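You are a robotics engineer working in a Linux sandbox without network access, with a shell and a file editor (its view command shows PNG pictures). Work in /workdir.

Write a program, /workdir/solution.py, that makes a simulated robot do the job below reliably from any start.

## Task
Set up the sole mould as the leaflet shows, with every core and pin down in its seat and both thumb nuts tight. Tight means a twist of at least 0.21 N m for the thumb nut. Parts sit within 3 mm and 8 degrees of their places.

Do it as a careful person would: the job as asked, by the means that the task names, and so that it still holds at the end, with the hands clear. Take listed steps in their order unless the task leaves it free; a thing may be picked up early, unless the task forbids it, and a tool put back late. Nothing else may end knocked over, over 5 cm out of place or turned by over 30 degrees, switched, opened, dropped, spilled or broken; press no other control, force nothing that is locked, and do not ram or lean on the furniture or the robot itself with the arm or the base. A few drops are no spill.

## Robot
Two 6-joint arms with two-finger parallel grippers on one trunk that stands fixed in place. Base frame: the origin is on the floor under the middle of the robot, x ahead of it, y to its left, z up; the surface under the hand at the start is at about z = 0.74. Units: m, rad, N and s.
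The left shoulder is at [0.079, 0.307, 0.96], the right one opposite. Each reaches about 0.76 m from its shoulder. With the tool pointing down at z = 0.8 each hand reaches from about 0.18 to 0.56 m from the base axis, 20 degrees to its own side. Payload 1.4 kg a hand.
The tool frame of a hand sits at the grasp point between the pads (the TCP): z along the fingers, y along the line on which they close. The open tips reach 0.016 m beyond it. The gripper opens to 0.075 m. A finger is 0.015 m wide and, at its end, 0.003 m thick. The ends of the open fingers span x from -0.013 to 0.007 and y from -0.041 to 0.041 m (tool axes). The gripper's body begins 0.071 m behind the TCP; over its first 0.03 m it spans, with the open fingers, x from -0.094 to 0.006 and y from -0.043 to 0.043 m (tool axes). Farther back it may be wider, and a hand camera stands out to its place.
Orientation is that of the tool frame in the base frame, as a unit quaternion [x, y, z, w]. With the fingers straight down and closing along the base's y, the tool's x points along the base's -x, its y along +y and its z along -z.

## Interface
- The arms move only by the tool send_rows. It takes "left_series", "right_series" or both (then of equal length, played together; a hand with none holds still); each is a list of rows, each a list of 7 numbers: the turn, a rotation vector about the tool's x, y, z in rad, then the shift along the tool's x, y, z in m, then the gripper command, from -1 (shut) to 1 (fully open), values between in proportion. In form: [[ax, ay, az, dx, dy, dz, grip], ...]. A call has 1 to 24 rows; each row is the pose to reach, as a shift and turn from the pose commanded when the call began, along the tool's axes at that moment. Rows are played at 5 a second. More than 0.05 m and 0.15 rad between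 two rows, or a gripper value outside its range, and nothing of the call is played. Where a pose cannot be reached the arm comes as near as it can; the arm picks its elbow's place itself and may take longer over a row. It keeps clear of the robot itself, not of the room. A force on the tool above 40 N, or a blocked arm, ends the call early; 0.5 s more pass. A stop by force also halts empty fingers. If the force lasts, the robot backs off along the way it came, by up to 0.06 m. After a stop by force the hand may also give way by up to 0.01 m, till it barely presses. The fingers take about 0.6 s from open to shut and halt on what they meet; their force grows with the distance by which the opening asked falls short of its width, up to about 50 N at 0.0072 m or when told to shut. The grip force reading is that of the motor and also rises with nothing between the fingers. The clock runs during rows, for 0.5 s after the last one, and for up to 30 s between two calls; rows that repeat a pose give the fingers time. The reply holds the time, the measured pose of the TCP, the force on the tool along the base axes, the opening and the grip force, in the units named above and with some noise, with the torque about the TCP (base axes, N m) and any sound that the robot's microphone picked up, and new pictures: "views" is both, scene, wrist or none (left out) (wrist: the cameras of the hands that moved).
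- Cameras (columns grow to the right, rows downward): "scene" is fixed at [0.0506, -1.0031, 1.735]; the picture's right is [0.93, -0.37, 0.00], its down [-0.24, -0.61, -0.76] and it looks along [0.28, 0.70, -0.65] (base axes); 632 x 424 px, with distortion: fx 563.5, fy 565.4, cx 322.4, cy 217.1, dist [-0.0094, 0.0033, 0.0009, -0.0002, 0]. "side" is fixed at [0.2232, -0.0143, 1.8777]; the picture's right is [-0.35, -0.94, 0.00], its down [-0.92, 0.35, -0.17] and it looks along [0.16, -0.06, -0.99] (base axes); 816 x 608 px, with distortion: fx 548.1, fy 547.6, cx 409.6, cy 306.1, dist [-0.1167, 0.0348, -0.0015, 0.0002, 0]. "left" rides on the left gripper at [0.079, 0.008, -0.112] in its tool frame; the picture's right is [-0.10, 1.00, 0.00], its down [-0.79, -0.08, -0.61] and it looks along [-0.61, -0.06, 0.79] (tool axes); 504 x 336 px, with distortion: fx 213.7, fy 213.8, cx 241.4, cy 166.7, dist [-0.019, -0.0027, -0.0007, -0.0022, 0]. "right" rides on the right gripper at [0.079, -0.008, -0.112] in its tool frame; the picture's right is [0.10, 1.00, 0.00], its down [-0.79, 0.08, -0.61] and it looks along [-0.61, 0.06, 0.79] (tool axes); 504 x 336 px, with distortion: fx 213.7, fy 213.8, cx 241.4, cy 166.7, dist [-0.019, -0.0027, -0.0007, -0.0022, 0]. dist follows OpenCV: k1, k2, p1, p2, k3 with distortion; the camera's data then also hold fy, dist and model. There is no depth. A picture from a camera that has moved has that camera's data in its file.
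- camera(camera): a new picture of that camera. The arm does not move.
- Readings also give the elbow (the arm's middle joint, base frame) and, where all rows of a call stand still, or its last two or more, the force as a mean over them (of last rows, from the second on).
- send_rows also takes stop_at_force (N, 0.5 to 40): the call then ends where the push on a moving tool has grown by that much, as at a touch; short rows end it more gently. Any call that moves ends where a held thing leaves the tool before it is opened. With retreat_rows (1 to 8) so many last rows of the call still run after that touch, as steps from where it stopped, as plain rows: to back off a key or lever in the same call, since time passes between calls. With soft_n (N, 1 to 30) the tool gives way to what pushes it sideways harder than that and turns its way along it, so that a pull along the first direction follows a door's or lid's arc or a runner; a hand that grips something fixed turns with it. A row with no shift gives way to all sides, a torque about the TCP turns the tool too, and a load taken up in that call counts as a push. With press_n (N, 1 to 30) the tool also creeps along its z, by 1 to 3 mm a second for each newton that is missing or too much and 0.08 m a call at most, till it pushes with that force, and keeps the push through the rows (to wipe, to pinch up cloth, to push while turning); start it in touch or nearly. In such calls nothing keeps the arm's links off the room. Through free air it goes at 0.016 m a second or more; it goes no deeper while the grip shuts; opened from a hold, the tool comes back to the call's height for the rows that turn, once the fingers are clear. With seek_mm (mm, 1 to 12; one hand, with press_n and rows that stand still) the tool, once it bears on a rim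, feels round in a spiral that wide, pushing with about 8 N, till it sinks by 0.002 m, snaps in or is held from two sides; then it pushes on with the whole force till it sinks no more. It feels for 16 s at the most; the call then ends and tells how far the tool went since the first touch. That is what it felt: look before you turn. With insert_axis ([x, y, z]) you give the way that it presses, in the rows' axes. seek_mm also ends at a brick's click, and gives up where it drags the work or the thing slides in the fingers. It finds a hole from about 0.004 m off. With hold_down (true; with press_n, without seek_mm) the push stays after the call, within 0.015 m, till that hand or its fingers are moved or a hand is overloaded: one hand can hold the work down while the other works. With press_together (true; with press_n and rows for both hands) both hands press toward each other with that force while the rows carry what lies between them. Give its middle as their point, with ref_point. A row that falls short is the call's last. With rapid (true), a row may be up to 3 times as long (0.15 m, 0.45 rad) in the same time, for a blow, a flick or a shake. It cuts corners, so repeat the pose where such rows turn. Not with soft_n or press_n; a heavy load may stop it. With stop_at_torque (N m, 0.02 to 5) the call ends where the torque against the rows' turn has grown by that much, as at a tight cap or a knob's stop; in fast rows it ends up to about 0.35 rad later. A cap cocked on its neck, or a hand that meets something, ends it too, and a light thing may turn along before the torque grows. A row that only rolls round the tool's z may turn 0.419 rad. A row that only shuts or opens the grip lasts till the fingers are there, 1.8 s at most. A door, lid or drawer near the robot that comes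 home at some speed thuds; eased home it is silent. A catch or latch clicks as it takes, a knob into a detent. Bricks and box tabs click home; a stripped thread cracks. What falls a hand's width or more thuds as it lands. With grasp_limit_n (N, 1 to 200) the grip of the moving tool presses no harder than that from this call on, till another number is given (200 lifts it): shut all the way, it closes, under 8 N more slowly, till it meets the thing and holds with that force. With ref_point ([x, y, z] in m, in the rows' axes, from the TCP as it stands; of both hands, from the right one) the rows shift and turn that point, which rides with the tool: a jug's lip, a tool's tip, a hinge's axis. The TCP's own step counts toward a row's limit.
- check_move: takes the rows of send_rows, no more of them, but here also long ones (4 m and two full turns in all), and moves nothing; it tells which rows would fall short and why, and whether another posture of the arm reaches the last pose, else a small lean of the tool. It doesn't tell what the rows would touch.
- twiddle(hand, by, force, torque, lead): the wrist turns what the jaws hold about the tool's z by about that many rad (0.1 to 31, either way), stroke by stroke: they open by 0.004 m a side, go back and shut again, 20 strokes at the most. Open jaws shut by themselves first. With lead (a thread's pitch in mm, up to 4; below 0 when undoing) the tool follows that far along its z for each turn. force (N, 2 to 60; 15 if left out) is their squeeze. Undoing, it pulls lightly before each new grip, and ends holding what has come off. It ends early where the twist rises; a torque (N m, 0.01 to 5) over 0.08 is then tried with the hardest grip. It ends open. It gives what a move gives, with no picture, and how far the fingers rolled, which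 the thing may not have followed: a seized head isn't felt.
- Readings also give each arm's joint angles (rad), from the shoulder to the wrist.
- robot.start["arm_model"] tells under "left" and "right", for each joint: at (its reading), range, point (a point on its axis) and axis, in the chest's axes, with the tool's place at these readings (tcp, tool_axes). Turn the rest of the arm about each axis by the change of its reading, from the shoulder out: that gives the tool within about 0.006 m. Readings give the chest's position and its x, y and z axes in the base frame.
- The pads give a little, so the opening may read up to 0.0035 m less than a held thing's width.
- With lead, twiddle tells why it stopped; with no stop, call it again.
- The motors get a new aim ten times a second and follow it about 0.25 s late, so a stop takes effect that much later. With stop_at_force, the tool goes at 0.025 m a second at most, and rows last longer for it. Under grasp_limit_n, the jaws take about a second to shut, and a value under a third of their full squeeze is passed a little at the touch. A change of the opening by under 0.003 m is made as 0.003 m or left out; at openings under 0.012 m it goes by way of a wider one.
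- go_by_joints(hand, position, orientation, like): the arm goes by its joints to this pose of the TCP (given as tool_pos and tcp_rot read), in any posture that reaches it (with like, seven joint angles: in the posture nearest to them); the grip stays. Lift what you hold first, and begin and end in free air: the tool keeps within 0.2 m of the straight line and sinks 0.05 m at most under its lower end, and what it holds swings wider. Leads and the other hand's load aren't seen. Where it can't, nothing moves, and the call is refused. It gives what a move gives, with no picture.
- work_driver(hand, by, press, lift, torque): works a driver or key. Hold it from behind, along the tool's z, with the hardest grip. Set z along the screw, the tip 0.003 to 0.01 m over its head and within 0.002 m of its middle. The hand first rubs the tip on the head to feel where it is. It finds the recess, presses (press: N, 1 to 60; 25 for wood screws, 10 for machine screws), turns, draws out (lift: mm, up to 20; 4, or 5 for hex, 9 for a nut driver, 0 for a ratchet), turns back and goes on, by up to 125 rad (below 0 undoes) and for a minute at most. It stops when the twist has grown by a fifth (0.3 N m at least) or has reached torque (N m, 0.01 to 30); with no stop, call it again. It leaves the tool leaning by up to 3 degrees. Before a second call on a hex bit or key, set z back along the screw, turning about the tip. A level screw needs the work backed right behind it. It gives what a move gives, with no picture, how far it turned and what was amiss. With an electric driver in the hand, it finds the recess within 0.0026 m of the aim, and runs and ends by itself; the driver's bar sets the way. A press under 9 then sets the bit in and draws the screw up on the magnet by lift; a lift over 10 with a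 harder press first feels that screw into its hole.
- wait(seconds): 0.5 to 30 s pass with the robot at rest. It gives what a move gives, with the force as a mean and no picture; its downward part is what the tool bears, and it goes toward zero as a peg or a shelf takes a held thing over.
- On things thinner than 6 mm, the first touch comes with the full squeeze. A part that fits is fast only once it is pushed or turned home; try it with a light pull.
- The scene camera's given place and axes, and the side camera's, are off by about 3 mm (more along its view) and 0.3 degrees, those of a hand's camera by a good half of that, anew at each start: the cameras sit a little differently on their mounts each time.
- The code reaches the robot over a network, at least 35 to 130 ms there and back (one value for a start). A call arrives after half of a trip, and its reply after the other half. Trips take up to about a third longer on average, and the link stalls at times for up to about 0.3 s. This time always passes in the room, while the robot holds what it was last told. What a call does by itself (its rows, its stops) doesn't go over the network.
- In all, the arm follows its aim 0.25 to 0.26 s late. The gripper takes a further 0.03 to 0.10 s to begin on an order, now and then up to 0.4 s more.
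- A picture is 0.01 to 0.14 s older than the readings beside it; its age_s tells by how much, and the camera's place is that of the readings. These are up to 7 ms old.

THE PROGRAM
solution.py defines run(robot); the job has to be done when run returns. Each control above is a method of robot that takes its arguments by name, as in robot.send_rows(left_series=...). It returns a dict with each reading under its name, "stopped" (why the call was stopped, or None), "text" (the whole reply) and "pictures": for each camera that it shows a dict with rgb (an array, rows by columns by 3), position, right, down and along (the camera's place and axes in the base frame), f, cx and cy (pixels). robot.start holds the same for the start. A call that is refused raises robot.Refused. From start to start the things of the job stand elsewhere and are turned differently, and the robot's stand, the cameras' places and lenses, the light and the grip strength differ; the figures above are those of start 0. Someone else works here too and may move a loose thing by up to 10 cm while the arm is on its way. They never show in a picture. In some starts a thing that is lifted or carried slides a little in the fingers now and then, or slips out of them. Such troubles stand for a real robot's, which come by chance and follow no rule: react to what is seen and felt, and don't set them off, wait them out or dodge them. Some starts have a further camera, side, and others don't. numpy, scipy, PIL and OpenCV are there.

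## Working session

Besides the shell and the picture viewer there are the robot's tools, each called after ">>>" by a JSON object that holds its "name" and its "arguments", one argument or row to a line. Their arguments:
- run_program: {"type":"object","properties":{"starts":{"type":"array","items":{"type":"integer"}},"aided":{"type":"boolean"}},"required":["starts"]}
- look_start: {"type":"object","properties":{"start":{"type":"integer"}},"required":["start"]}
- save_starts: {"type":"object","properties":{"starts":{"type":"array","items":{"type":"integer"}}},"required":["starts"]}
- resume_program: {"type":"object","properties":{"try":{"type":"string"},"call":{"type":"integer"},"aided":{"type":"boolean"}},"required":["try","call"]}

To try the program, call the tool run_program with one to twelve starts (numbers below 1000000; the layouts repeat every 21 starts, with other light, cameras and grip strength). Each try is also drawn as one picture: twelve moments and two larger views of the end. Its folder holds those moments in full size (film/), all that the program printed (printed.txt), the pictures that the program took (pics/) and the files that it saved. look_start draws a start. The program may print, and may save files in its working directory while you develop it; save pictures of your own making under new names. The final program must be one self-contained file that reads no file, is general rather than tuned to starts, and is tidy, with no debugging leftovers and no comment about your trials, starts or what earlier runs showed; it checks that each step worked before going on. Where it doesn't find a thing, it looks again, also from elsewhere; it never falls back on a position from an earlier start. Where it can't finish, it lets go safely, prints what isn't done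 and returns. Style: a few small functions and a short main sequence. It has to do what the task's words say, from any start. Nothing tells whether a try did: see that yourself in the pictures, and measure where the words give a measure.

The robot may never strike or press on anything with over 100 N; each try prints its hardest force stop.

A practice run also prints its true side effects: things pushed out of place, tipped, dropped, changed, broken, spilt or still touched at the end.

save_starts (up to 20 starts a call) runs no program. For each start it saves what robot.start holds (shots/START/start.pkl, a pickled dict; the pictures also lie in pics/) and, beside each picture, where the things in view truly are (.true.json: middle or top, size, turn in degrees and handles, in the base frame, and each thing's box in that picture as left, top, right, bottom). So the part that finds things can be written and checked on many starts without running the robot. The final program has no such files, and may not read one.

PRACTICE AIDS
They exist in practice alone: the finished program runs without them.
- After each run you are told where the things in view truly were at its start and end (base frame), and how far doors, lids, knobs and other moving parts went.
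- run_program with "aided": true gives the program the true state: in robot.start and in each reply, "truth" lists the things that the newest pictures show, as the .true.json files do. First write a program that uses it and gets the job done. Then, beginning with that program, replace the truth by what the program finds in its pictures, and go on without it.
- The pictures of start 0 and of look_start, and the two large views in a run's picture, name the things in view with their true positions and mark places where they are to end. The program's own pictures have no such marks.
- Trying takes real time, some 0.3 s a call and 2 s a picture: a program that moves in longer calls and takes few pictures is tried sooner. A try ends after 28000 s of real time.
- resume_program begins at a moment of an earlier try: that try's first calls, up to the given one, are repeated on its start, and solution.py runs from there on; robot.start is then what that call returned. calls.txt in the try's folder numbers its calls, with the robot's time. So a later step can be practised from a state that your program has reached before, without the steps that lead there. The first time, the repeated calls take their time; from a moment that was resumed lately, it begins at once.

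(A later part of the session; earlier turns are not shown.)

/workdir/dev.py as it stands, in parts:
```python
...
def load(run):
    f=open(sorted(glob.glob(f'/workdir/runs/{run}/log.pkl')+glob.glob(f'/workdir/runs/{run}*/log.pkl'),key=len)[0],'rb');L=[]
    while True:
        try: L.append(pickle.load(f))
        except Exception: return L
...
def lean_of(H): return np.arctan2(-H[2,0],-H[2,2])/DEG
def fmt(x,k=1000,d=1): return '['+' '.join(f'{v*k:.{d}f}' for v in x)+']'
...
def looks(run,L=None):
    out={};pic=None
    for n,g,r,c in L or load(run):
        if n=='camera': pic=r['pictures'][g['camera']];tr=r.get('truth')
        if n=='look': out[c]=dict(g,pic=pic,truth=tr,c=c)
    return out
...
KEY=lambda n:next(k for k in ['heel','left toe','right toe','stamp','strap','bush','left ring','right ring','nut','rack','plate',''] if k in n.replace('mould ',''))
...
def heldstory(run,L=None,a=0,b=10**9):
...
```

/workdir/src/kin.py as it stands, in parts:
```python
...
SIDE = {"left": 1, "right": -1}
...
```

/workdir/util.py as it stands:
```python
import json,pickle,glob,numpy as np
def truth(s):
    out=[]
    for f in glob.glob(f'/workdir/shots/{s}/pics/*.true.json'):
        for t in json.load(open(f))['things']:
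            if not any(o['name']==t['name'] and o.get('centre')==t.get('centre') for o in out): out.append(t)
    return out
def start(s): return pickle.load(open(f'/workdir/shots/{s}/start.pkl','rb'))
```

>>> {"name": "run_program", "arguments": {
  "starts": [0,10,4,6,14,2],
  "aided": true
}}

```text
start 0: the program ran to its end; ended at 1684 s after 1204 calls; force stops 0; side effects: none; picture: runs/010_start0/film.png
truly, at the start (base frame, m): heel core middle [0.394, 0.298, 0.75], turned -113.0 degrees; left toe core middle [0.573, 0.394, 0.749], turned -110.0 degrees; size stamp middle [0.51, -0.391, 0.761], turned -115.0 degrees; strap pin middle [0.55, -0.409, 0.761], turned -115.0 degrees; strap pin middle [0.533, -0.445, 0.761], turned -115.0 degrees; left mould ring middle [0.469, 0.168, 0.749], turned -100.0 degrees; heel core middle [0.461, 0.294, 0.75], turned -86.0 degrees; right toe core middle [0.563, 0.312, 0.749], turned -101.0 degrees; size stamp middle [0.493, -0.427, 0.761], turned -115.0 degrees; strap pin middle [0.586, -0.426, 0.761], turned -115.0 degrees; strap pin middle [0.569, -0.462, 0.761], turned -115.0 degrees; right mould ring middle [0.558, -0.253, 0.749], turned -97.0 degrees; sprue bush middle [0.616, -0.462, 0.76], turned -115.0 degrees; thumb nut middle [0.66, 0.232, 0.747], turned -95.0 degrees; thumb nut middle [0.783, 0.235, 0.747], turned -55.0 degrees; pin rack middle [0.558, -0.435, 0.75], turned -115.0 degrees
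truly, at the end (base frame, m): heel core middle [0.525, -0.119, 0.776], turned -90.0 degrees; left toe core middle [0.632, 0.019, 0.775], turned -90.0 degrees; size stamp middle [0.561, 0.019, 0.773], turned -90.0 degrees; strap pin middle [0.587, -0.001, 0.773], turned -90.0 degrees; strap pin middle [0.587, 0.039, 0.773], turned -92.0 degrees; left mould ring middle [0.578, 0.019, 0.781], turned -90.0 degrees; heel core middle [0.525, 0.019, 0.776], turned -90.0 degrees; right toe core middle [0.632, -0.119, 0.776], turned -90.0 degrees; size stamp middle [0.561, -0.119, 0.773], turned -89.0 degrees; strap pin middle [0.587, -0.139, 0.773], turned -90.0 degrees; strap pin middle [0.587, -0.099, 0.773], turned -90.0 degrees; right mould ring middle [0.578, -0.119, 0.781], turned -90.0 degrees; sprue bush middle [0.69, -0.532, 0.753], turned -142.0 degrees; thumb nut middle [0.477, 0.019, 0.791], turned -139.0 degrees; thumb nut middle [0.477, -0.119, 0.791], turned -116.0 degrees; pin rack middle [0.557, -0.429, 0.75], turned -116.0 degrees

start 10: the program ran to its end; ended at 1277 s after 897 calls; force stops 0; side effects: none; picture: runs/010_start10/film.png
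truly, at the start (base frame, m): heel core middle [0.369, 0.181, 0.75], turned -98.0 degrees; left toe core middle [0.586, 0.389, 0.749], turned -80.0 degrees; size stamp middle [0.362, -0.409, 0.761], turned -86.0 degrees; strap pin middle [0.406, -0.406, 0.761], turned -86.0 degrees; strap pin middle [0.408, -0.446, 0.761], turned -86.0 degrees; left mould ring middle [0.681, 0.158, 0.749], turned -87.0 degrees; heel core middle [0.448, 0.224, 0.75], turned -90.0 degrees; right toe core middle [0.549, 0.281, 0.749], turned -100.0 degrees; size stamp middle [0.364, -0.449, 0.761], turned -86.0 degrees; strap pin middle [0.445, -0.404, 0.761], turned -86.0 degrees; strap pin middle [0.448, -0.443, 0.761], turned -86.0 degrees; right mould ring middle [0.583, -0.303, 0.749], turned -90.0 degrees; sprue bush middle [0.489, -0.421, 0.76], turned -86.0 degrees; thumb nut middle [0.761, 0.258, 0.747], turned -84.0 degrees; thumb nut middle [0.755, 0.37, 0.747], turned -94.0 degrees; pin rack middle [0.425, -0.425, 0.75], turned -86.0 degrees
truly, at the end (base frame, m): heel core middle [0.525, 0.019, 0.776], turned -90.0 degrees; left toe core middle [0.632, 0.019, 0.775], turned -91.0 degrees; size stamp middle [0.561, 0.019, 0.773], turned -91.0 degrees; strap pin middle [0.587, 0.039, 0.773], turned -92.0 degrees; strap pin middle [0.587, -0.001, 0.773], turned -91.0 degrees; left mould ring middle [0.622, 0.155, 0.749], turned -79.0 degrees; heel core middle [0.525, -0.119, 0.776], turned -91.0 degrees; right toe core middle [0.632, -0.123, 0.779], turned -90.0 degrees; size stamp middle [0.561, -0.119, 0.773], turned -89.0 degrees; strap pin middle [0.587, -0.099, 0.773], turned -90.0 degrees; strap pin middle [0.587, -0.139, 0.773], turned -90.0 degrees; right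 mould ring middle [0.578, -0.119, 0.781], turned -90.0 degrees; sprue bush middle [0.555, -0.05, 0.772], turned -90.0 degrees; thumb nut middle [0.774, 0.27, 0.747], turned -84.0 degrees; thumb nut middle [0.757, 0.369, 0.747], turned -90.0 degrees; pin rack middle [0.424, -0.421, 0.75], turned -87.0 degrees

start 4: the program ran to its end; ended at 1424 s after 1103 calls; force stops 0; side effects: none; picture: runs/010_start4/film.png
truly, at the start (base frame, m): heel core middle [0.493, 0.278, 0.75], turned -101.0 degrees; left toe core middle [0.571, 0.377, 0.749], turned -99.0 degrees; size stamp middle [0.471, -0.449, 0.761], turned -69.0 degrees; strap pin middle [0.512, -0.433, 0.761], turned -69.0 degrees; strap pin middle [0.527, -0.471, 0.761], turned -69.0 degrees; left mould ring middle [0.506, 0.169, 0.749], turned -98.0 degrees; heel core middle [0.387, 0.287, 0.75], turned -49.0 degrees; right toe core middle [0.575, 0.292, 0.749], turned -114.0 degrees; size stamp middle [0.485, -0.486, 0.761], turned -69.0 degrees; strap pin middle [0.55, -0.419, 0.761], turned -69.0 degrees; strap pin middle [0.564, -0.456, 0.761], turned -69.0 degrees; right mould ring middle [0.658, -0.293, 0.749], turned -85.0 degrees; sprue bush middle [0.596, -0.423, 0.76], turned -69.0 degrees; thumb nut middle [0.669, 0.255, 0.747], turned -81.0 degrees; thumb nut middle [0.67, 0.333, 0.747], turned -71.0 degrees; pin rack middle [0.536, -0.446, 0.75], turned -69.0 degrees
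truly, at the end (base frame, m): heel core middle [0.525, -0.119, 0.776], turned -89.0 degrees; left toe core middle [0.633, 0.019, 0.776], turned -91.0 degrees; size stamp middle [0.561, 0.019, 0.773], turned -90.0 degrees; strap pin middle [0.587, 0.039, 0.773], turned -90.0 degrees; strap pin middle [0.587, -0.001, 0.773], turned -90.0 degrees; left mould ring middle [0.577, 0.02, 0.781], turned -90.0 degrees; heel core middle [0.525, 0.019, 0.776], turned -90.0 degrees; right toe core middle [0.629, -0.119, 0.779], turned -92.0 degrees; size stamp middle [0.561, -0.119, 0.773], turned -88.0 degrees; strap pin middle [0.587, -0.099, 0.773], turned -90.0 degrees; strap pin middle [0.587, -0.139, 0.773], turned -90.0 degrees; right mould ring middle [0.578, -0.119, 0.781], turned -90.0 degrees; sprue bush middle [0.555, -0.05, 0.772], turned -21.0 degrees; thumb nut middle [0.477, 0.019, 0.795], turned -24.0 degrees; thumb nut middle [0.477, -0.119, 0.791], turned -131.0 degrees; pin rack middle [0.546, -0.446, 0.75], turned -70.0 degrees

start 6: the program ran to its end; ended at 1281 s after 956 calls; force stops 0; side effects: none; picture: runs/010_start6/film.png
truly, at the start (base frame, m): heel core middle [0.41, 0.268, 0.75], turned -99.0 degrees; left toe core middle [0.574, 0.384, 0.749], turned -88.0 degrees; size stamp middle [0.496, -0.457, 0.761], turned -63.0 degrees; strap pin middle [0.535, -0.436, 0.761], turned -63.0 degrees; strap pin middle [0.553, -0.472, 0.761], turned -63.0 degrees; left mould ring middle [0.526, 0.177, 0.749], turned -90.0 degrees; heel core middle [0.459, 0.367, 0.75], turned -43.0 degrees; right toe core middle [0.575, 0.305, 0.749], turned -109.0 degrees; size stamp middle [0.514, -0.492, 0.761], turned -63.0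 degrees; strap pin middle [0.571, -0.418, 0.761], turned -63.0 degrees; strap pin middle [0.589, -0.454, 0.761], turned -63.0 degrees; right mould ring middle [0.46, -0.266, 0.749], turned -112.0 degrees; sprue bush middle [0.617, -0.417, 0.76], turned -63.0 degrees; thumb nut middle [0.692, 0.298, 0.747], turned -83.0 degrees; thumb nut middle [0.663, 0.397, 0.747], turned -81.0 degrees; pin rack middle [0.56, -0.446, 0.75], turned -63.0 degrees
truly, at the end (base frame, m): heel core middle [0.525, 0.019, 0.776], turned -90.0 degrees; left toe core middle [0.632, 0.019, 0.775], turned -90.0 degrees; size stamp middle [0.561, 0.019, 0.773], turned -88.0 degrees; strap pin middle [0.587, 0.039, 0.773], turned -89.0 degrees; strap pin middle [0.587, -0.001, 0.773], turned -16.0 degrees; left mould ring middle [0.578, 0.019, 0.781], turned -90.0 degrees; heel core middle [0.525, -0.119, 0.776], turned -91.0 degrees; right toe core middle [0.629, -0.119, 0.779], turned -93.0 degrees; size stamp middle [0.561, -0.119, 0.773], turned -87.0 degrees; strap pin middle [0.587, -0.099, 0.773], turned -90.0 degrees; strap pin middle [0.587, -0.139, 0.773], turned -30.0 degrees; right mould ring middle [0.577, -0.119, 0.781], turned -90.0 degrees; sprue bush middle [0.555, -0.05, 0.772], turned -13.0 degrees; thumb nut middle [0.437, -0.12, 0.754], turned 74.0 degrees; thumb nut middle [0.477, -0.119, 0.791], turned -153.0 degrees; pin rack middle [0.56, -0.447, 0.75], turned -62.0 degrees

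start 14: the program ran to its end; ended at 1495 s after 1085 calls; force stops 0; side effects: none; picture: runs/010_start14/film.png
truly, at the start (base frame, m): heel core middle [0.464, 0.275, 0.75], turned -86.0 degrees; left toe core middle [0.563, 0.401, 0.749], turned -94.0 degrees; size stamp middle [0.464, -0.416, 0.761], turned -94.0 degrees; strap pin middle [0.508, -0.419, 0.761], turned -94.0 degrees; strap pin middle [0.505, -0.459, 0.761], turned -94.0 degrees; left mould ring middle [0.554, 0.181, 0.749], turned -90.0 degrees; heel core middle [0.467, 0.405, 0.75], turned -77.0 degrees; right toe core middle [0.575, 0.284, 0.749], turned -103.0 degrees; size stamp middle [0.461, -0.456, 0.761], turned -94.0 degrees; strap pin middle [0.548, -0.422, 0.761], turned -94.0 degrees; strap pin middle [0.545, -0.462, 0.761], turned -94.0 degrees; right mould ring middle [0.467, -0.269, 0.749], turned -104.0 degrees; sprue bush middle [0.588, -0.445, 0.76], turned -94.0 degrees; thumb nut middle [0.773, 0.193, 0.747], turned -63.0 degrees; thumb nut middle [0.678, 0.317, 0.747], turned -111.0 degrees; pin rack middle [0.524, -0.44, 0.75], turned -94.0 degrees
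truly, at the end (base frame, m): heel core middle [0.525, 0.019, 0.776], turned -90.0 degrees; left toe core middle [0.632, 0.019, 0.775], turned -92.0 degrees; size stamp middle [0.561, 0.019, 0.773], turned -92.0 degrees; strap pin middle [0.587, -0.001, 0.773], turned -90.0 degrees; strap pin middle [0.587, 0.039, 0.773], turned -94.0 degrees; left mould ring middle [0.578, 0.019, 0.781], turned -90.0 degrees; heel core middle [0.525, -0.118, 0.776], turned -91.0 degrees; right toe core middle [0.629, -0.119, 0.779], turned -92.0 degrees; size stamp middle [0.561, -0.119, 0.773], turned -88.0 degrees; strap pin middle [0.587, -0.139, 0.773], turned -88.0 degrees; strap pin middle [0.587, -0.099, 0.773], turned -89.0 degrees; right mould ring middle [0.577, -0.118, 0.781], turned -90.0 degrees; sprue bush middle [0.555, -0.05, 0.772], turned -91.0 degrees; thumb nut middle [0.477, -0.119, 0.798], turned 20.0 degrees; thumb nut middle [0.477, 0.019, 0.791], turned -155.0 degrees; pin rack middle [0.524, -0.443, 0.75], turned -94.0 degrees

start 2: the program ran to its end; ended at 1748 s after 1174 calls; force stops 0; side effects: none; picture: runs/010_start2/film.png
truly, at the start (base frame, m): heel core middle [0.424, 0.265, 0.75], turned -90.0 degrees; left toe core middle [0.579, 0.392, 0.749], turned -57.0 degrees; size stamp middle [0.402, -0.382, 0.761], turned -99.0 degrees; strap pin middle [0.445, -0.389, 0.761], turned -99.0 degrees; strap pin middle [0.439, -0.429, 0.761], turned -99.0 degrees; left mould ring middle [0.581, 0.153, 0.749], turned -93.0 degrees; heel core middle [0.441, 0.355, 0.75], turned -55.0 degrees; right toe core middle [0.585, 0.273, 0.749], turned -90.0 degrees; size stamp middle [0.395, -0.422, 0.761], turned -99.0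 degrees; strap pin middle [0.484, -0.396, 0.761], turned -99.0 degrees; strap pin middle [0.478, -0.435, 0.761], turned -99.0 degrees; right mould ring middle [0.491, -0.256, 0.749], turned -90.0 degrees; sprue bush middle [0.523, -0.423, 0.76], turned -99.0 degrees; thumb nut middle [0.72, 0.307, 0.747], turned -90.0 degrees; thumb nut middle [0.712, 0.382, 0.747], turned -98.0 degrees; pin rack middle [0.46, -0.412, 0.75], turned -99.0 degrees
truly, at the end (base frame, m): heel core middle [0.525, 0.019, 0.776], turned -90.0 degrees; left toe core middle [0.552, 0.386, 0.749], turned -59.0 degrees; size stamp middle [0.561, -0.119, 0.773], turned -91.0 degrees; strap pin middle [0.587, -0.001, 0.773], turned -92.0 degrees; strap pin middle [0.587, 0.039, 0.773], turned -90.0 degrees; left mould ring middle [0.578, 0.019, 0.781], turned -90.0 degrees; heel core middle [0.524, -0.119, 0.776], turned -90.0 degrees; right toe core middle [0.63, -0.119, 0.779], turned -91.0 degrees; size stamp middle [0.396, -0.418, 0.761], turned -101.0 degrees; strap pin middle [0.587, -0.139, 0.773], turned -91.0 degrees; strap pin middle [0.587, -0.099, 0.773], turned -90.0 degrees; right mould ring middle [0.577, -0.119, 0.781], turned -90.0 degrees; sprue bush middle [0.555, -0.05, 0.772], turned -90.0 degrees; thumb nut middle [0.575, 0.017, 0.779], turned -124.0 degrees; thumb nut middle [0.689, 0.38, 0.747], turned -104.0 degrees; pin rack middle [0.461, -0.409, 0.75], turned -100.0 degrees
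```

```bash
cd /workdir; python3 - <<'E'
exec(open('dev.py').read())
for s in (0,10,4,6,14,2):
    r=f'010_start{s}';print(r);L=load(r)
    for n,g,rr,c in L:
        if n=='plan': print(f"\n{c} {KEY(g['thing'])} {g['hand'][0]}{lean_of(g['hold']):.0f}",end=' ')
        if n=='trouble': print(f"!{c} {g['text'][:40]}",end=' ')
        if n=='trim': print('.',end='')
        if n=='lowered': print('L'+fmt(g['error'][:3]),end='')
        if n=='pushed': print('P'+fmt(g['error'][:3]),end='')
        if n=='stroke': print(f"s{g['torque']:.2f}",end='')
        if n=='twist': print(f"t{g['turned']*1000:.0f}",end='')
    print()
E
```

```text
010_start0

30 heel l22 .............L[2.0 -0.9 -1.7]P[1.2 -0.1 -1.8]
80 heel l46 ..............L[1.0 -1.0 -2.0]P[0.5 0.3 -1.8]
131 left toe l40 ..............L[0.2 -0.1 -2.5]P[0.2 -0.2 -2.0]P[-0.0 -0.3 -1.3]
181 right toe l1 .!193 the left arm stopped: stopped in row 9 ( 
198 right toe l1 .
215 right toe r28 ...............L[8.6 1.9 -5.5]P[8.8 2.8 -6.1]............L[7.0 1.6 -5.0]P[6.8 2.5 -6.1]............L[1.2 -0.4 -0.5]P[0.1 -0.2 -1.2]
329 stamp r28 ....L[-0.3 -0.4 -11.5]P[-0.5 -0.5 0.1]
356 stamp r16 ......L[-0.0 -1.1 -11.9]P[-0.5 -0.4 0.4]
387 strap r34 ..............L[-0.5 -0.6 -8.2]P[-0.3 -0.3 0.1]
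435 strap r31 ......L[0.8 -0.1 -11.9]P[-0.6 -0.3 0.5]
467 strap r22 ....L[-0.1 1.2 -11.6]P[-0.7 -0.3 0.7]
494 strap r19 ......L[0.1 0.0 -12.5]P[-1.0 -0.6 0.9]
525 bush r22 ...!541 the right arm stopped: stopped in row 7  !578 it is nowhere to be seen !614 it is nowhere to be seen !650 it is nowhere to be seen !686 it is nowhere to be seen 
686 left ring l25 ...L[-0.3 0.8 -25.0]P[-0.3 1.0 1.2]
712 right ring r13 ............L[0.3 0.9 -19.5]P[-0.1 -0.1 -1.1]
756 nut l28 ...L[0.1 0.4 -4.2]P[-1.5 0.6 0.3].s-0.00...s0.09....s-0.01...s0.04....s-0.04..s0.03....s0.01...s-0.04....s-0.00..s0.05..s0.00...s0.10...s0.08...s0.09...s0.00..s0.04...s0.05....s0.14....t7t5t7t7t5t7t6t7t5t5t6t5t6t5t5t5t4!1008 it is not where it was 
1011 nut l40 ....L[0.2 0.5 -4.4]P[-0.9 1.0 -0.0]..s0.08....s0.07....s0.08....s0.06....s0.08....s0.08...s0.04....s0.08....s0.08....s0.08..s0.07...!1174 the right arm stopped: stopped in row 11 ..s0.13.t5t6t5t5t5t4t5t4t5t5t4
010_start10

27 heel l22 ......L[-0.6 0.5 -6.7]P[-1.0 0.6 -7.4].....L[1.2 -0.8 -1.7]P[1.6 -0.8 -1.6]
77 heel l46 .!89 the left arm stopped: stopped in row 8 ( 
94 heel l46 .............L[1.0 -0.8 -2.0]P[1.3 -0.1 -1.8]P[1.3 -0.1 -1.6]
146 left toe l40 .............L[1.7 -1.4 -5.1]P[1.6 -0.0 -4.9]............L[2.4 -1.9 -6.9]P[2.1 -2.2 -6.0]............L[4.4 -0.6 -7.2]P[1.2 0.1 -4.2]P[1.1 0.4 -0.9]
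254 right toe l4 ....
277 right toe r31 ....................L[6.2 -1.2 -3.5]P[10.0 -0.7 -4.1]P[11.8 -0.9 -4.3]P[11.7 -0.8 -4.4]......!354 the right arm stopped: out of reach !392 it is nowhere to be seen !428 it is nowhere to be seen !464 it is nowhere to be seen 
467 stamp r31 ...L[-0.3 1.0 -11.0]P[-0.5 -0.4 0.4]
492 stamp r16 ........L[0.0 0.4 -4.8]P[-0.9 -0.3 -0.3]
527 strap r37 ...L[-0.8 1.1 -11.2]P[-1.3 -0.5 0.3]
552 strap r31 ...L[-0.4 0.3 -11.5]P[-1.4 -0.8 0.6]
577 strap r22 ....L[-0.7 0.5 -7.3]P[-0.7 -0.1 0.7]
604 strap r22 ..L[-0.4 0.8 -8.6]P[-0.6 0.2 0.5]
627 bush r22 ..L[-0.2 0.9 -7.3]P[-0.1 0.1 0.6]
654 left ring l31 !656 it is not where it was 
662 left ring l31 !664 it is not where it was 
667 left ring l28 !671 it is not where it was 
678 left ring l31 !680 it is not where it was 
686 left ring l31 !688 it is not where it was 
688 right ring r16 ...L[0.6 -0.5 -21.1]P[-0.2 -0.8 -1.7]
714 nut l49 !717 it is not where it was 
740 nut l49 !742 it is not where it was 
765 nut l49 !767 it is not where it was 
788 nut l49 !790 it is not where it was 
811 nut l49 !813 it is not where it was !827 it is not where it was 
827 nut l49 ........!850 the jaws didn't close on it 
850 nut l49 !853 it is not where it was 
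857 nut l46 ........!881 the jaws didn't close on it !896 it is not where it was 
010_start4

27 heel l22 .............L[1.1 -1.9 -1.4]P[1.7 -0.7 -1.6]
73 heel l46 .............L[2.7 0.7 -1.9]P[1.9 0.4 -1.6]
119 left toe l43 .............L[1.8 -1.4 -3.5]P[2.3 -0.6 -3.3]P[2.1 -0.6 -2.8]P[2.2 -0.7 -2.6]............L[1.6 0.1 -2.1]P[1.2 -0.4 -1.9]P[1.1 -0.3 -1.6]
201 right toe l10 ..!215 the left arm stopped: stopped in row 8 ( 
220 right toe l10 ....
243 right toe r31 ..............L[1.8 -0.9 -2.3]P[1.1 -0.1 -2.3]P[1.0 -0.1 -2.4]P[1.1 -0.1 -2.3]............L[7.3 1.6 -7.3]P[7.1 1.9 -7.0]............L[8.2 1.8 -6.6]P[7.5 2.6 -6.9]............L[6.8 1.8 -5.7]P[6.4 1.7 -6.2]!383 it doesn't go into its seat !421 it is nowhere to be seen !457 it is nowhere to be seen 
460 stamp r31 ......L[-0.1 -0.7 -12.6]P[-0.9 -0.7 0.3]
491 stamp r16 ...L[0.6 -1.8 -12.6]P[-0.8 -0.7 0.3]
516 strap r37 ...........L[-0.0 -1.6 -12.0]P[-0.6 -0.7 0.4]
557 strap r31 .......L[-0.8 -0.7 -12.4]P[-0.7 -0.9 0.1]
590 strap r22 ..L[0.6 -1.8 -12.4]P[-0.6 -0.4 -10.7]P[-0.5 -0.5 -9.9]P[-0.6 -0.5 -9.4].........L[0.7 -0.6 -12.8]P[-0.5 -0.3 0.4]
640 strap r22 ...........L[0.6 -1.0 -12.0]P[-0.9 -1.0 -9.2]P[-1.1 -0.9 -8.9]P[-1.1 -0.9 -8.7].....L[0.2 -1.1 -12.4]P[-0.3 -0.7 0.3]
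701 bush r22 .....L[0.1 -0.7 -8.9]P[0.3 -0.4 0.2]
730 left ring l25 ...L[0.2 -1.7 -20.1]P[-0.6 -0.4 -0.8]
756 right ring r25 ............L[0.8 -1.1 -21.5]P[-0.0 -2.2 -2.4]P[-0.6 -1.4 -2.0]P[-0.4 -1.7 -1.5]
805 nut l31 ...L[-0.2 1.4 -0.5]P[-0.3 0.2 -0.4].s0.02...s0.04..s0.08..s0.08..s0.13...t35t37t36t34t34t33t37t32t33t32t31t31t30t35t34t29t30t33t29t29
904 nut l31 ...L[-1.0 0.6 -3.7]P[-1.5 1.0 -1.2]...s-0.02....s-0.05....s-0.02....s-0.02..s-0.05....s-0.03...s0.02..s-0.04....s-0.01...s-0.01...s-0.01....!1062 the right arm stopped: stopped in row 10 ..s0.17..t9t7t7t7t9t9t7t7t8t8t7t6t7t7t7t5t6t7t6t6
010_start6

31 heel l25 .....L[-1.1 -0.6 -7.2]P[-2.5 1.8 -7.4].....L[2.2 -0.6 -2.2]P[1.3 -0.4 -1.9]P[1.2 -0.3 -1.8]
80 heel l49 ..............L[1.5 -1.4 -2.0]P[1.7 -0.7 -1.9]P[1.6 -0.6 -1.7]
144 left toe l43 .............L[1.2 -1.0 -1.6]P[2.0 -0.2 -1.3]
190 right toe l13 .
207 right toe r34 .............L[7.8 1.2 -5.8]P[6.9 2.3 -6.3]............L[5.4 1.2 -5.7]P[4.8 1.6 -5.9]............L[6.7 2.0 -5.8]P[5.9 2.3 -6.3]............L[5.6 2.2 -5.8]P[5.3 1.9 -6.0]!341 it doesn't go into its seat !379 it is nowhere to be seen !415 it is nowhere to be seen !451 it is nowhere to be seen 
455 stamp r34 ....L[0.8 -0.1 -11.7]P[0.2 -0.1 -0.3]
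482 stamp r19 ...L[-0.5 1.5 -8.6]P[-0.1 0.2 0.1]
507 strap r40 ...........L[-0.1 1.0 -11.0]P[-1.0 -0.8 0.5]
548 strap r34 ....L[-0.4 0.3 -8.2]P[-0.9 -0.5 0.2]
575 strap r25 .....L[0.5 0.8 -13.5]P[-2.8 -0.9 -13.4]..L[-0.1 1.7 -11.5]P[-1.1 -0.0 -8.8]P[-1.3 -0.1 -8.3]P[-1.2 -0.0 -8.3]..L[0.8 1.3 -13.0]P[-0.6 -0.2 0.4]
626 strap r25 ..L[-0.2 1.5 -11.5]P[-0.5 0.3 0.2]
649 bush r25 ......L[-0.0 0.8 -9.6]P[-0.1 -0.2 0.3]
680 left ring l28 ....L[0.4 -0.2 -20.2]P[0.4 1.1 -0.7]
708 right ring r19 ...L[1.1 0.2 -21.9]P[0.9 0.0 -1.5]
734 nut l34 !737 it is not where it was 
740 nut l40 !742 it is not where it was 
745 nut l34 !747 it is not where it was 
750 nut l46 !752 it is not where it was 
756 nut l34 !762 it is not where it was 
762 nut l43 .......L[1.3 0.4 -5.0]P[-0.4 0.6 -5.2]..L[0.6 0.1 -5.0]P[-1.0 0.9 -5.3]..L[0.6 0.8 -4.8]P[-3.1 3.0 -5.3].L[0.6 0.0 -4.9]P[-2.4 2.5 -5.3]!818 it doesn't go into its seat 
822 nut l34 ...L[1.3 -0.2 -3.8]P[0.4 -0.3 -4.1]..L[0.6 -0.9 -3.7]P[-0.9 0.9 0.3].s0.12.s0.12.s0.12.s0.11.s0.07.s0.08.s0.07.s0.11.s0.07.s0.09.s0.09.!930 the right arm stopped: stopped in row 14 .!938 the right arm stopped: stopped in row 12 .!946 the right arm stopped: stopped in row 12 .!954 the right arm stopped: stopped in row 12 
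010_start14

31 heel l22 ..........L[1.7 -0.5 -1.3]P[1.6 -0.7 -1.4]
74 heel l49 ...............L[-0.2 -0.3 -5.4]P[-1.8 -0.1 -0.2]
124 left toe l43 ...............L[2.5 -2.3 -6.8]P[1.0 -0.2 -1.2]
174 right toe l1 ..
193 right toe r31 .............L[5.3 1.1 -6.4]P[4.3 1.7 -6.6]............L[5.2 1.0 -5.6]P[4.8 1.6 -5.6]............L[6.7 1.5 -5.7]P[6.3 1.7 -5.9]............L[6.2 1.9 -6.5]P[5.3 1.9 -6.2]!327 it doesn't go into its seat !365 it is nowhere to be seen !401 it is nowhere to be seen !437 it is nowhere to be seen 
458 stamp r31 ....L[-0.0 0.2 -6.5]P[-0.8 -0.1 0.2]
485 stamp r16 ...L[0.1 -0.6 -7.3]P[-0.2 -0.2 0.1]
510 strap r37 .............L[-7.7 -4.2 -13.8]P[-15.1 -9.8 -13.4]............L[-10.8 -7.2 -13.2]P[-12.8 -8.1 -20.8]............!609 the right arm stopped: out of reach !616 no grip reaches it !616 no grip reaches it !616 no grip reaches it !616 no grip reaches it 
616 strap r31 ...L[-0.2 -0.5 -8.3]P[-1.3 -0.9 0.6]
642 strap r22 ......L[-0.2 -0.3 -16.0]P[0.0 -0.2 -14.6].........L[-0.3 0.1 -15.6]P[-0.4 0.5 -13.6].L[0.0 0.5 -11.4]P[-1.3 -0.4 -9.1]P[-1.3 -0.2 -8.7]P[-1.4 -0.3 -8.6]...L[1.0 -0.1 -12.1]P[-0.6 -0.1 0.5]
718 strap r19 ...L[0.9 -1.1 -12.8]P[-0.4 -0.1 0.3]
743 bush r22 ......L[0.4 -0.1 -11.0]P[-0.5 0.0 0.6]
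774 left ring l25 ...L[0.8 -0.7 -20.3]P[-0.7 0.3 0.6]
800 right ring r16 !805 it is not where it was 
805 right ring r16 ....L[1.6 0.5 -20.4]P[0.2 0.3 -0.4]
833 nut l34 ...L[0.5 0.3 -4.1]P[-1.5 0.3 0.2].s-0.01..s0.04.s0.10..s0.03.s0.02.s0.03.s0.03...s0.05.s0.05.s0.05.s0.02.!940 the left arm stopped: stopped in row 13  ...s0.24.t8t7t9t7t7t7t5t7t7t6t7t6t6t7t7t7t8t8t9t11!997 it is not where it was 
1005 nut l37 .....L[-1.0 0.6 -3.6]P[-0.9 0.6 0.4]....s0.18....t36t30t31t31t29t32t30t30t29t30t31t31t30t30t31t30t29t27t25t26
010_start2

30 heel l25 ....L[1.7 -0.3 -0.8]P[1.7 -0.6 -1.5]
60 heel l1 ..
79 heel r13 ......L[0.9 1.9 -1.4]P[1.2 0.3 -1.4]
182 right toe l16 !184 it is not where it was 
184 right toe l1 !186 it is not where it was 
186 right toe l19 ....
209 right toe r34 .............L[5.2 1.7 -6.0]P[5.1 1.9 -6.6]............L[5.8 3.2 -5.5]P[5.6 1.9 -6.2]............L[6.2 2.9 -6.0]P[5.1 1.9 -6.2]............L[4.6 2.2 -6.0]P[5.0 1.6 -6.3]!343 it doesn't go into its seat !381 it is nowhere to be seen 
384 stamp r34 !390 it is not where it was 
409 stamp r34 !415 it is not where it was 
434 stamp r34 !440 it is not where it was 
459 stamp r34 !465 it is not where it was 
484 stamp r34 !490 it is not where it was 
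509 stamp r19 .....L[-0.2 0.7 -5.2]P[0.0 -0.0 -0.3]
538 strap r40 ...L[-1.9 -0.4 -14.2]P[-9.0 -6.1 -14.1].L[0.2 0.2 -7.1]P[-0.4 -0.1 -0.0]
570 strap r34 ....L[-0.1 0.5 -7.5]P[-0.6 -0.2 0.5]
597 strap r25 ....L[-0.2 0.5 -12.4]P[-1.1 -0.3 -12.1]..L[-0.4 0.2 -8.7]P[-0.7 -0.0 -8.2]P[-0.8 0.0 -7.9]P[-0.8 0.2 -7.7].L[0.2 -0.1 -11.9]P[-0.2 -0.1 0.3]
644 strap r25 ...L[-0.6 1.9 -8.4]P[-0.4 0.2 0.4]
669 bush r25 ......L[0.7 0.1 -9.5]P[-0.3 -0.3 0.1]
704 left ring l28 ....L[0.5 -0.6 -20.6]P[1.9 0.1 -1.1]
731 right ring r19 ....L[0.8 0.2 -19.9]P[-0.2 -0.5 -1.9]P[-0.4 -0.4 -1.9]P[-0.3 -0.4 -1.8]
763 nut l49 !766 the left arm stopped: stopped in row 19  
766 nut l49 !769 it is not where it was !780 the right arm stopped: out of reach 
799 nut l46 !801 it is not where it was 
801 nut l49 .!814 the left arm stopped: stopped in row 5 ( 
819 nut l34 ......L[2.9 -2.4 4.0]P[1.8 -1.9 -1.3]....s-0.05....s-0.09....s-0.04....s-0.03....s-0.09....s-0.04....s-0.08....s-0.08....s-0.04....s-0.03....s-0.09....s-0.05....s-0.08....s-0.02....s-0.06....s0.01....s-0.08....s-0.09....s-0.04....s-0.06....t51t55t55t56t57t52t55t57t54t53t53t53t54t55t56t54t54t56!1143 the right arm stopped: out of reach ..s0.08.s0.08.s0.22.t3
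```

```bash
cd /workdir; python3 - <<'E'
exec(open('dev.py').read())
for s in (0,10,4,6,14,2):
    r=f'010_start{s}';print('=====',r);L=load(r)
    for n,g,rr,c in L:
        if rr and n!='start' and n!='camera':
            if rr.get('stopped') or 'out of reach' in rr['text']: print(c,rr['text'].split('\n')[0][:260], [round(rr[h+'_grip_width']*1000,1) for h in SIDE])
            for l in rr['text'].split('\n'):
                if 'sound' in l or 'heard' in l: print(c,l)
    heldstory(r,L)
E
```

```text
===== 010_start0
192 time_s: 249.7 [0.0, 75.0]
540 time_s: 668.0 [65.9, 0.0]
1173 time_s: 1639.2 [40.7, 0.0]

left heel core: 40 [0.8 -1.5 -0.1] t1/1 | 43 [0.4 0.0 -0.8] t1/1 | 
right heel core: 92 [0.3 -1.0 0.1] t1/1 | 95 [0.1 0.4 0.0] t3/2 | 103 [1.8 -0.4 -0.7] t2/2 | 115 [0.1 -0.2 -1.8] t3/4 | 119 [0.9 -0.8 -0.5] t3/2 | 
left toe core: 143 [0.8 -1.9 -0.3] t3/3 | 146 [-0.2 0.1 0.2] t4/3 | 148 [-1.6 0.7 1.4] t0/0 | 150 [-1.7 0.6 -0.1] t0/3 | 156 [0.5 0.3 -1.7] t3/3 | 166 [-0.4 -0.5 -0.1] t3/1 | 177 [0.3 -0.1 -0.3] t1/2 | 
right toe core: 191 [1.7 -2.1 -0.6] t2/2 | 211 [0.8 0.4 -0.2] t1/1 | 233 [-6.4 -1.1 -1.1] t5/4 | 235 [-0.0 -0.3 0.3] t2/2 | 285 [-1.0 -0.0 0.1] t1/3 | 290 [0.4 0.2 0.1] t3/3 | 301 [-0.9 -1.2 -1.3] t0/4 | 303 [0.0 -0.4 -0.0] t1/1 | 313 [-1.8 -1.0 -0.7] t1/3 | 315 [0.1 -0.4 0.7] t1/1 | 
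left size stamp: 339 [0.4 1.0 -0.6] t1/1 | 348 [-1.0 0.1 0.4] t1/1 | 
right size stamp: 366 [0.4 1.4 0.1] t1/1 | 369 [-0.3 -0.2 0.6] t1/1 | 
right strap pin of the left sole: 399 [0.1 1.8 0.1] t1/1 | 402 [-0.1 -0.3 0.4] t2/2 | 
left strap pin of the left sole: 448 [0.7 0.9 0.1] t1/1 | 451 [-0.7 0.1 0.6] t2/1 | 
right strap pin of the right sole: 479 [0.3 1.3 -0.2] t1/1 | 482 [-1.0 -0.2 1.2] t1/1 | 
left strap pin of the right sole: 510 [-0.1 1.2 0.4] t1/1 | 513 [-0.6 -0.4 0.6] t1/1 | 
sprue bush: 539 [1.4 2.1 -0.4] t1/1 | 
left ring: 697 [0.6 -0.1 -0.2] t0/1 | 
right ring: 731 [-0.2 -0.6 -0.7] t0/0 | 752 [0.5 -0.4 0.8] t0/1 | 
right thumb nut: 767 [0.2 -0.7 -0.3] t0/0 | 770 [-1.5 0.8 0.3] t1/1 | 
left thumb nut: 1021 [0.3 -1.5 -0.5] t0/0 | 1025 [-0.5 0.7 -0.1] t1/0 | 
===== 010_start10
88 time_s: 131.0 [0.0, 75.0]
353 time_s: 421.0 [66.0, 52.6]

left heel core: 37 [0.3 -4.8 -0.9] t1/1 | 40 [1.0 0.0 0.2] t1/2 | 50 [1.2 -0.4 -1.2] t0/1 | 
right heel core: 87 [0.3 -3.2 0.2] t2/2 | 104 [1.0 -1.8 -0.8] t2/2 | 107 [0.3 -0.4 0.2] t4/2 | 111 [-0.1 -0.3 -1.4] t3/5 | 113 [0.5 -0.4 -0.5] t3/3 | 
left toe core: 156 [0.7 -2.3 -0.3] t4/4 | 159 [0.1 -0.0 -0.4] t4/3 | 179 [1.9 -0.3 0.1] t1/1 | 183 [0.6 -0.0 -1.9] t1/5 | 186 [2.4 0.6 -4.2] t0/1 | 193 [2.2 0.0 -2.0] t1/5 | 199 [0.4 0.1 -0.8] t1/4 | 205 [1.5 0.2 -0.2] t2/2 | 223 [0.9 -0.1 -1.4] t0/4 | 235 [0.6 -0.5 -0.8] t1/1 | 248 [0.3 0.0 -1.2] t7/1 | 250 [1.2 0.3 0.1] t0/1 | 
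right toe core: 270 [2.1 -3.0 -0.2] t1/1 | 273 [1.3 -0.1 0.2] t1/1 | 303 [-0.5 0.6 0.3] t2/2 | 314 [1.1 -0.2 1.9] t3/2 | 316 [-0.3 -0.3 -0.8] t6/5 | 320 [0.9 -0.1 -0.2] t2/4 | 322 [-0.3 -0.2 -0.1] t3/2 | 330 [0.3 -0.7 -0.3] t3/4 | 333 [-0.6 -0.7 0.2] t8/3 | 344 [-0.5 -1.2 -2.5] t8/7 | 346 [0.8 -0.1 1.3] t7/7 | 
left size stamp: 477 [-0.4 0.3 0.3] t1/1 | 
right size stamp: 502 [-0.2 -0.4 -0.0] t1/0 | 
left strap pin of the left sole: 537 [-0.2 -0.7 0.4] t0/1 | 
right strap pin of the left sole: 562 [-1.0 -1.3 0.6] t1/0 | 565 [-0.8 0.1 0.1] t0/0 | 
left strap pin of the right sole: 587 [-0.0 0.3 0.5] t0/0 | 
right strap pin of the right sole: 614 [0.9 0.4 -0.3] t0/0 | 619 [-0.5 -0.0 0.4] t0/0 | 
sprue bush: 637 [0.1 -0.4 0.7] t0/0 | 
right ring: 699 [0.6 -0.3 -0.0] t0/0 | 
===== 010_start4
214 time_s: 262.6 [0.0, 75.1]
1061 time_s: 1366.2 [40.1, 9.9]

right heel core: 37 [1.7 -0.3 -0.1] t1/1 | 
left heel core: 83 [0.4 -1.1 0.1] t2/2 | 86 [0.6 0.4 0.1] t4/3 | 90 [1.2 0.2 -2.0] t3/3 | 92 [1.4 0.1 -0.4] t2/3 | 104 [2.7 -0.2 -1.3] t1/1 | 
left toe core: 129 [0.9 -1.3 -0.8] t4/4 | 132 [0.6 0.4 0.2] t4/4 | 159 [1.6 -0.6 -2.2] t1/4 | 168 [1.7 -0.3 -2.3] t3/1 | 172 [1.3 -0.3 -1.8] t2/2 | 176 [0.9 -0.4 -1.7] t3/1 | 186 [1.6 -0.4 -2.3] t2/3 | 188 [1.6 -0.6 -1.0] t2/1 | 
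right toe core: 213 [0.5 -1.3 0.1] t1/1 | 256 [0.6 0.1 0.1] t2/2 | 283 [0.3 -0.2 -1.9] t0/4 | 295 [1.1 0.0 -1.8] t1/2 | 327 [-1.1 -1.2 -3.1] t3/3 | 329 [0.7 0.4 -1.1] t3/2 | 363 [1.4 -0.2 0.3] t3/3 | 367 [-1.2 -0.8 -0.6] t3/2 | 369 [2.1 0.5 0.5] t3/3 | 373 [0.6 -0.3 -0.4] t3/2 | 
left size stamp: 472 [0.1 0.2 -0.0] t1/0 | 483 [-1.4 -0.3 -0.1] t1/1 | 
right size stamp: 501 [0.2 2.0 -0.1] t1/1 | 504 [-1.2 -0.5 -0.1] t1/1 | 
left strap pin of the left sole: 528 [0.2 1.0 -0.0] t0/1 | 539 [-1.1 -0.6 0.7] t0/1 | 
right strap pin of the left sole: 569 [0.9 1.4 -0.4] t0/1 | 572 [-0.3 0.0 0.2] t1/1 | 
left strap pin of the right sole: 600 [0.8 0.6 -0.3] t1/1 | 603 [-0.9 0.2 0.3] t1/1 | 
right strap pin of the right sole: 665 [1.4 0.7 0.0] t1/1 | 668 [-0.6 -0.8 0.2] t1/1 | 
sprue bush: 715 [1.0 0.9 -0.3] t1/0 | 718 [0.1 -0.4 0.1] t1/1 | 
left ring: 741 [-0.0 0.1 -0.1] t0/0 | 
right ring: 769 [0.2 0.6 -0.0] t1/1 | 797 [-0.4 -1.9 0.5] t1/1 | 
right thumb nut: 816 [-0.5 -0.1 -0.6] t1/0 | 
left thumb nut: 914 [-0.2 -1.1 0.3] t0/0 | 917 [-0.9 1.2 0.5] t1/1 | 
===== 010_start6
929 time_s: 1232.0 [40.6, 0.0]
937 time_s: 1246.7 [40.6, 12.3]
945 time_s: 1260.7 [40.6, 7.3]
953 time_s: 1274.8 [40.6, 3.0]

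left heel core: 41 [0.8 -1.4 0.7] t2/1 | 46 [0.9 0.3 -0.6] t1/1 | 
right heel core: 92 [1.2 -0.7 -0.1] t1/1 | 97 [-0.0 -0.1 0.8] t4/2 | 99 [0.6 -0.5 -0.4] t2/2 | 
left toe core: 154 [0.5 -0.6 0.3] t4/4 | 157 [8.4 -4.6 17.1] t1/3 | 159 [1.3 0.1 0.4] t1/2 | 163 [1.4 -0.1 -0.4] t1/0 | 
right toe core: 200 [0.5 -0.6 -0.3] t2/2 | 203 [3.9 -0.5 -5.7] t4/2 | 218 [1.0 0.1 -0.6] t3/3 | 223 [-0.4 -0.1 0.5] t2/2 | 295 [1.0 -0.4 -0.2] t2/2 | 
left size stamp: 465 [0.4 -0.4 0.2] t1/0 | 
right size stamp: 492 [-0.6 -0.8 -0.1] t1/1 | 
left strap pin of the left sole: 521 [-0.6 0.0 0.3] t1/0 | 
right strap pin of the left sole: 558 [-0.6 0.2 -0.1] t0/0 | 
left strap pin of the right sole: 585 [-1.1 -0.3 0.7] t0/1 | 
right strap pin of the right sole: 636 [-0.1 0.1 0.0] t0/0 | 
sprue bush: 659 [-1.1 -0.2 0.5] t0/0 | 
left ring: 691 [0.6 -0.3 -0.3] t0/0 | 704 [1.1 0.8 1.0] t0/1 | 
right ring: 719 [-0.2 0.1 -0.3] t0/0 | 
left thumb nut: 779 [2.7 -0.8 0.4] t0/0 | 782 [1.2 -2.1 -0.7] t1/1 | 832 [-1.3 -1.9 0.3] t0/0 | 835 [-0.4 0.8 0.3] t0/0 | 
===== 010_start14
608 time_s: 837.0 [65.8, 10.6]
939 time_s: 1301.9 [0.0, 24.0]

left heel core: 41 [0.1 -0.7 -0.2] t1/1 | 66 [1.8 -0.6 -1.4] t0/0 | 
right heel core: 88 [0.8 -1.7 -0.2] t2/2 | 93 [-0.4 -0.2 0.3] t3/1 | 97 [0.2 -0.2 -0.4] t1/1 | 109 [-1.1 -0.6 -0.3] t2/2 | 120 [-1.1 -0.3 0.8] t0/3 | 
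left toe core: 138 [0.6 -1.7 -0.6] t3/3 | 141 [-0.3 0.7 -0.0] t4/3 | 151 [1.3 0.5 -0.8] t0/1 | 
right toe core: 186 [1.2 -1.2 -0.9] t2/2 | 189 [-0.2 -0.2 0.9] t1/1 | 207 [0.9 0.2 -0.5] t3/3 | 209 [-0.4 -0.1 1.0] t3/1 | 213 [-1.0 -0.5 0.0] t2/3 | 219 [1.3 -0.4 0.0] t2/2 | 245 [-0.1 -0.0 -0.0] t1/1 | 283 [1.2 0.4 -0.1] t0/1 | 313 [-0.8 -0.3 -0.9] t1/2 | 319 [-0.4 -0.1 0.7] t1/0 | 
left size stamp: 468 [-0.6 -0.4 0.4] t0/0 | 
right size stamp: 495 [0.4 -0.0 -0.2] t0/0 | 
right strap pin of the left sole: 520 [-0.2 0.3 0.0] t0/0 | 
left strap pin of the left sole: 627 [-0.4 0.9 -0.0] t0/0 | 638 [-1.0 -0.8 0.6] t1/1 | 
right strap pin of the right sole: 658 [0.3 1.0 -0.6] t1/1 | 663 [-0.3 -0.4 0.5] t0/0 | 
left strap pin of the right sole: 728 [0.3 -0.1 0.1] t0/0 | 
sprue bush: 757 [-0.3 0.8 0.2] t1/1 | 760 [-0.7 -0.5 0.9] t1/1 | 
left ring: 785 [0.3 0.2 -0.3] t0/0 | 796 [0.1 0.6 1.1] t0/1 | 
right ring: 818 [-0.2 0.5 -0.7] t0/0 | 
left thumb nut: 844 [-0.5 -1.1 -0.7] t0/0 | 847 [-1.4 0.5 0.2] t0/0 | 
right thumb nut: 1015 [-0.2 -0.2 -0.8] t0/0 | 1026 [-0.8 1.0 0.6] t0/0 | 
===== 010_start2
765 time_s: 1190.2 [46.9, 24.1]
779 time_s: 1215.0 [46.9, 24.1]
813 time_s: 1261.4 [28.7, 24.1]
1142 time_s: 1697.0 [40.6, 15.8]
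1144 heard: thud

left heel core: 40 [0.6 -2.1 -0.3] t1/1 | 43 [-0.1 0.2 -0.2] t1/1 | 51 [1.6 -0.4 -0.4] t1/1 | 
right heel core: 72 [0.2 -1.6 -0.4] t0/1 | 75 [1.5 0.1 -0.3] t0/0 | 90 [-0.7 -0.5 0.3] t1/1 | 93 [0.9 -0.2 -0.4] t0/1 | 
right toe core: 202 [-0.3 -2.0 0.4] t3/3 | 205 [1.4 -0.5 -0.3] t2/2 | 220 [-0.7 -0.2 -0.9] t2/2 | 229 [0.6 0.0 0.0] t1/1 | 
left size stamp: 519 [-0.3 0.3 -0.3] t0/0 | 
right strap pin of the left sole: 548 [0.6 0.3 0.5] t0/0 | 
left strap pin of the left sole: 580 [-0.0 0.5 -0.0] t1/1 | 
right strap pin of the right sole: 607 [-0.7 0.4 0.0] t0/0 | 
left strap pin of the right sole: 654 [-0.3 0.5 -0.0] t0/0 | 
sprue bush: 679 [-0.8 0.9 -0.6] t0/0 | 682 [0.0 -0.7 0.2] t0/0 | 
left ring: 714 [-0.5 0.3 -0.5] t1/0 | 727 [2.5 0.3 1.0] t0/1 | 
right ring: 742 [-0.1 0.0 0.2] t0/0 | 
right thumb nut: 811 [-0.4 -1.7 -0.0] t1/1 | 829 [1.6 -1.4 0.9] t180/0 | 832 [2.1 -1.4 2.0] t176/4 | 834 [1.7 -1.2 2.4] t179/1 | 844 [2.1 -1.9 1.7] t178/2 | 
```

```bash
cd /workdir; python3 - <<'E'
exec(open('dev.py').read())
for s in (0,10,4,6,14,2):
    r=f'010_start{s}';print('=====',r);L=load(r);LK=looks(r,L);held=None
    for n,g,rr,c in L:
        if n=='plan': held=g['thing']
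        if rr and n!='start' and n!='camera':
            if rr.get('stopped'):
                print(c,held,rr['stopped'][:150],len(list(g.values())[0]))
                for k in [k for k in LK if k>c][:3]:
                    print('      ',k,[(o['centre'],o['tilt']) for o in LK[k]['truth'] if KEY(o['name'])==KEY(held)])
            elif 'out of reach' in rr['text']: print(c,[l for l in rr['text'].split('\n') if 'reach' in l][0][:300])
E
```

```text
===== 010_start0
192 right toe core stopped in row 9 (left hand): the held thing left the tool; the commanded pose is now the measured one 10
       198 [([0.557, 0.32, 0.749], 0)]
       200 [([0.557, 0.32, 0.749], 0)]
       202 [([0.557, 0.32, 0.749], 0)]
540 sprue bush stopped in row 7 (right hand): the held thing left the tool; the commanded pose is now the measured one 8
       547 [([0.69, -0.532, 0.753], 90)]
       549 [([0.69, -0.532, 0.753], 90)]
       552 [([0.69, -0.532, 0.753], 90)]
1173 left thumb nut stopped in row 11 (right hand): the held thing left the tool; the commanded pose is now the measured one 17
       1177 [([0.477, 0.019, 0.791], 0), ([0.477, -0.119, 0.791], 0)]
       1179 [([0.477, 0.019, 0.791], 0), ([0.477, -0.119, 0.791], 0)]
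       1181 [([0.477, 0.019, 0.791], 0), ([0.477, -0.119, 0.791], 0)]
===== 010_start10
88 right heel core stopped in row 8 (left hand): the held thing left the tool; the commanded pose is now the measured one 9
       94 [([0.525, 0.019, 0.776], 0), ([0.495, 0.23, 0.75], 0)]
       96 [([0.525, 0.019, 0.776], 0), ([0.495, 0.23, 0.75], 0)]
       98 [([0.525, 0.019, 0.776], 0), ([0.495, 0.23, 0.75], 0)]
353 right hand out of reach, approached as far as the arm can: row 2 (row 2: the arm is stretched; short by 0.014 m and 0.035 rad)
===== 010_start4
214 right toe core stopped in row 8 (left hand): the held thing left the tool; the commanded pose is now the measured one 9
       220 [([0.582, 0.289, 0.749], 0)]
       222 [([0.582, 0.289, 0.749], 0)]
       224 [([0.582, 0.289, 0.749], 0)]
1061 left thumb nut stopped in row 10 (right hand): the held thing left the tool; the commanded pose is now the measured one 17
       1065 [([0.477, 0.019, 0.795], 0), ([0.477, -0.119, 0.791], 0)]
       1067 [([0.477, 0.019, 0.795], 0), ([0.477, -0.119, 0.791], 0)]
       1069 [([0.477, 0.019, 0.795], 0), ([0.477, -0.119, 0.791], 0)]
===== 010_start6
929 left thumb nut stopped in row 14 (right hand): the held thing left the tool; the commanded pose is now the measured one 17
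       933 [([0.437, -0.12, 0.754], 90), ([0.477, -0.119, 0.791], 0)]
       935 [([0.437, -0.12, 0.754], 90), ([0.477, -0.119, 0.791], 0)]
       941 [([0.437, -0.12, 0.754], 90), ([0.477, -0.119, 0.791], 0)]
937 left thumb nut stopped in row 12 (right hand): the held thing left the tool; the commanded pose is now the measured one 17
       941 [([0.437, -0.12, 0.754], 90), ([0.477, -0.119, 0.791], 0)]
       943 [([0.437, -0.12, 0.754], 90), ([0.477, -0.119, 0.791], 0)]
       949 [([0.437, -0.12, 0.754], 90), ([0.477, -0.119, 0.791], 0)]
945 left thumb nut stopped in row 12 (right hand): the held thing left the tool; the commanded pose is now the measured one 17
       949 [([0.437, -0.12, 0.754], 90), ([0.477, -0.119, 0.791], 0)]
       951 [([0.437, -0.12, 0.754], 90), ([0.477, -0.119, 0.791], 0)]
953 left thumb nut stopped in row 12 (right hand): the held thing left the tool; the commanded pose is now the measured one 17
===== 010_start14
608 right hand out of reach, approached as far as the arm can: row 2 (row 2: the arm is stretched; short by 0.011 m and 0.035 rad)
939 left thumb nut stopped in row 13 (left hand): the held thing left the tool; the commanded pose is now the measured one 17
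       943 [([0.773, 0.193, 0.747], 0), ([0.477, 0.019, 0.791], 0)]
       945 [([0.773, 0.193, 0.747], 0), ([0.477, 0.019, 0.791], 0)]
       947 [([0.773, 0.193, 0.747], 0), ([0.477, 0.019, 0.791], 0)]
===== 010_start2
765 left thumb nut stopped in row 19 (left hand): the arm was blocked; the commanded pose is now the measured one 19
       769 [([0.72, 0.307, 0.747], 0), ([0.712, 0.382, 0.747], 0)]
       773 [([0.72, 0.307, 0.747], 0), ([0.712, 0.382, 0.747], 0)]
       775 [([0.72, 0.307, 0.747], 0), ([0.712, 0.382, 0.747], 0)]
779 right hand out of reach, approached as far as the arm can: row 1 (row 1: the arm can't take that pose from this posture; short by 0.013 m and 0.052 rad)
813 right thumb nut stopped in row 5 (left hand): the arm was blocked; the commanded pose is now the measured one 5
       819 [([0.646, 0.294, 0.747], 180), ([0.689, 0.38, 0.747], 0)]
       821 [([0.646, 0.294, 0.747], 180), ([0.689, 0.38, 0.747], 0)]
       823 [([0.646, 0.294, 0.747], 180), ([0.689, 0.38, 0.747], 0)]
1142 right hand out of reach, approached as far as the arm can: row 1 (row 1: joint 4 at its end (1 is at the shoulder); short by 0.013 m and 0.035 rad)
```

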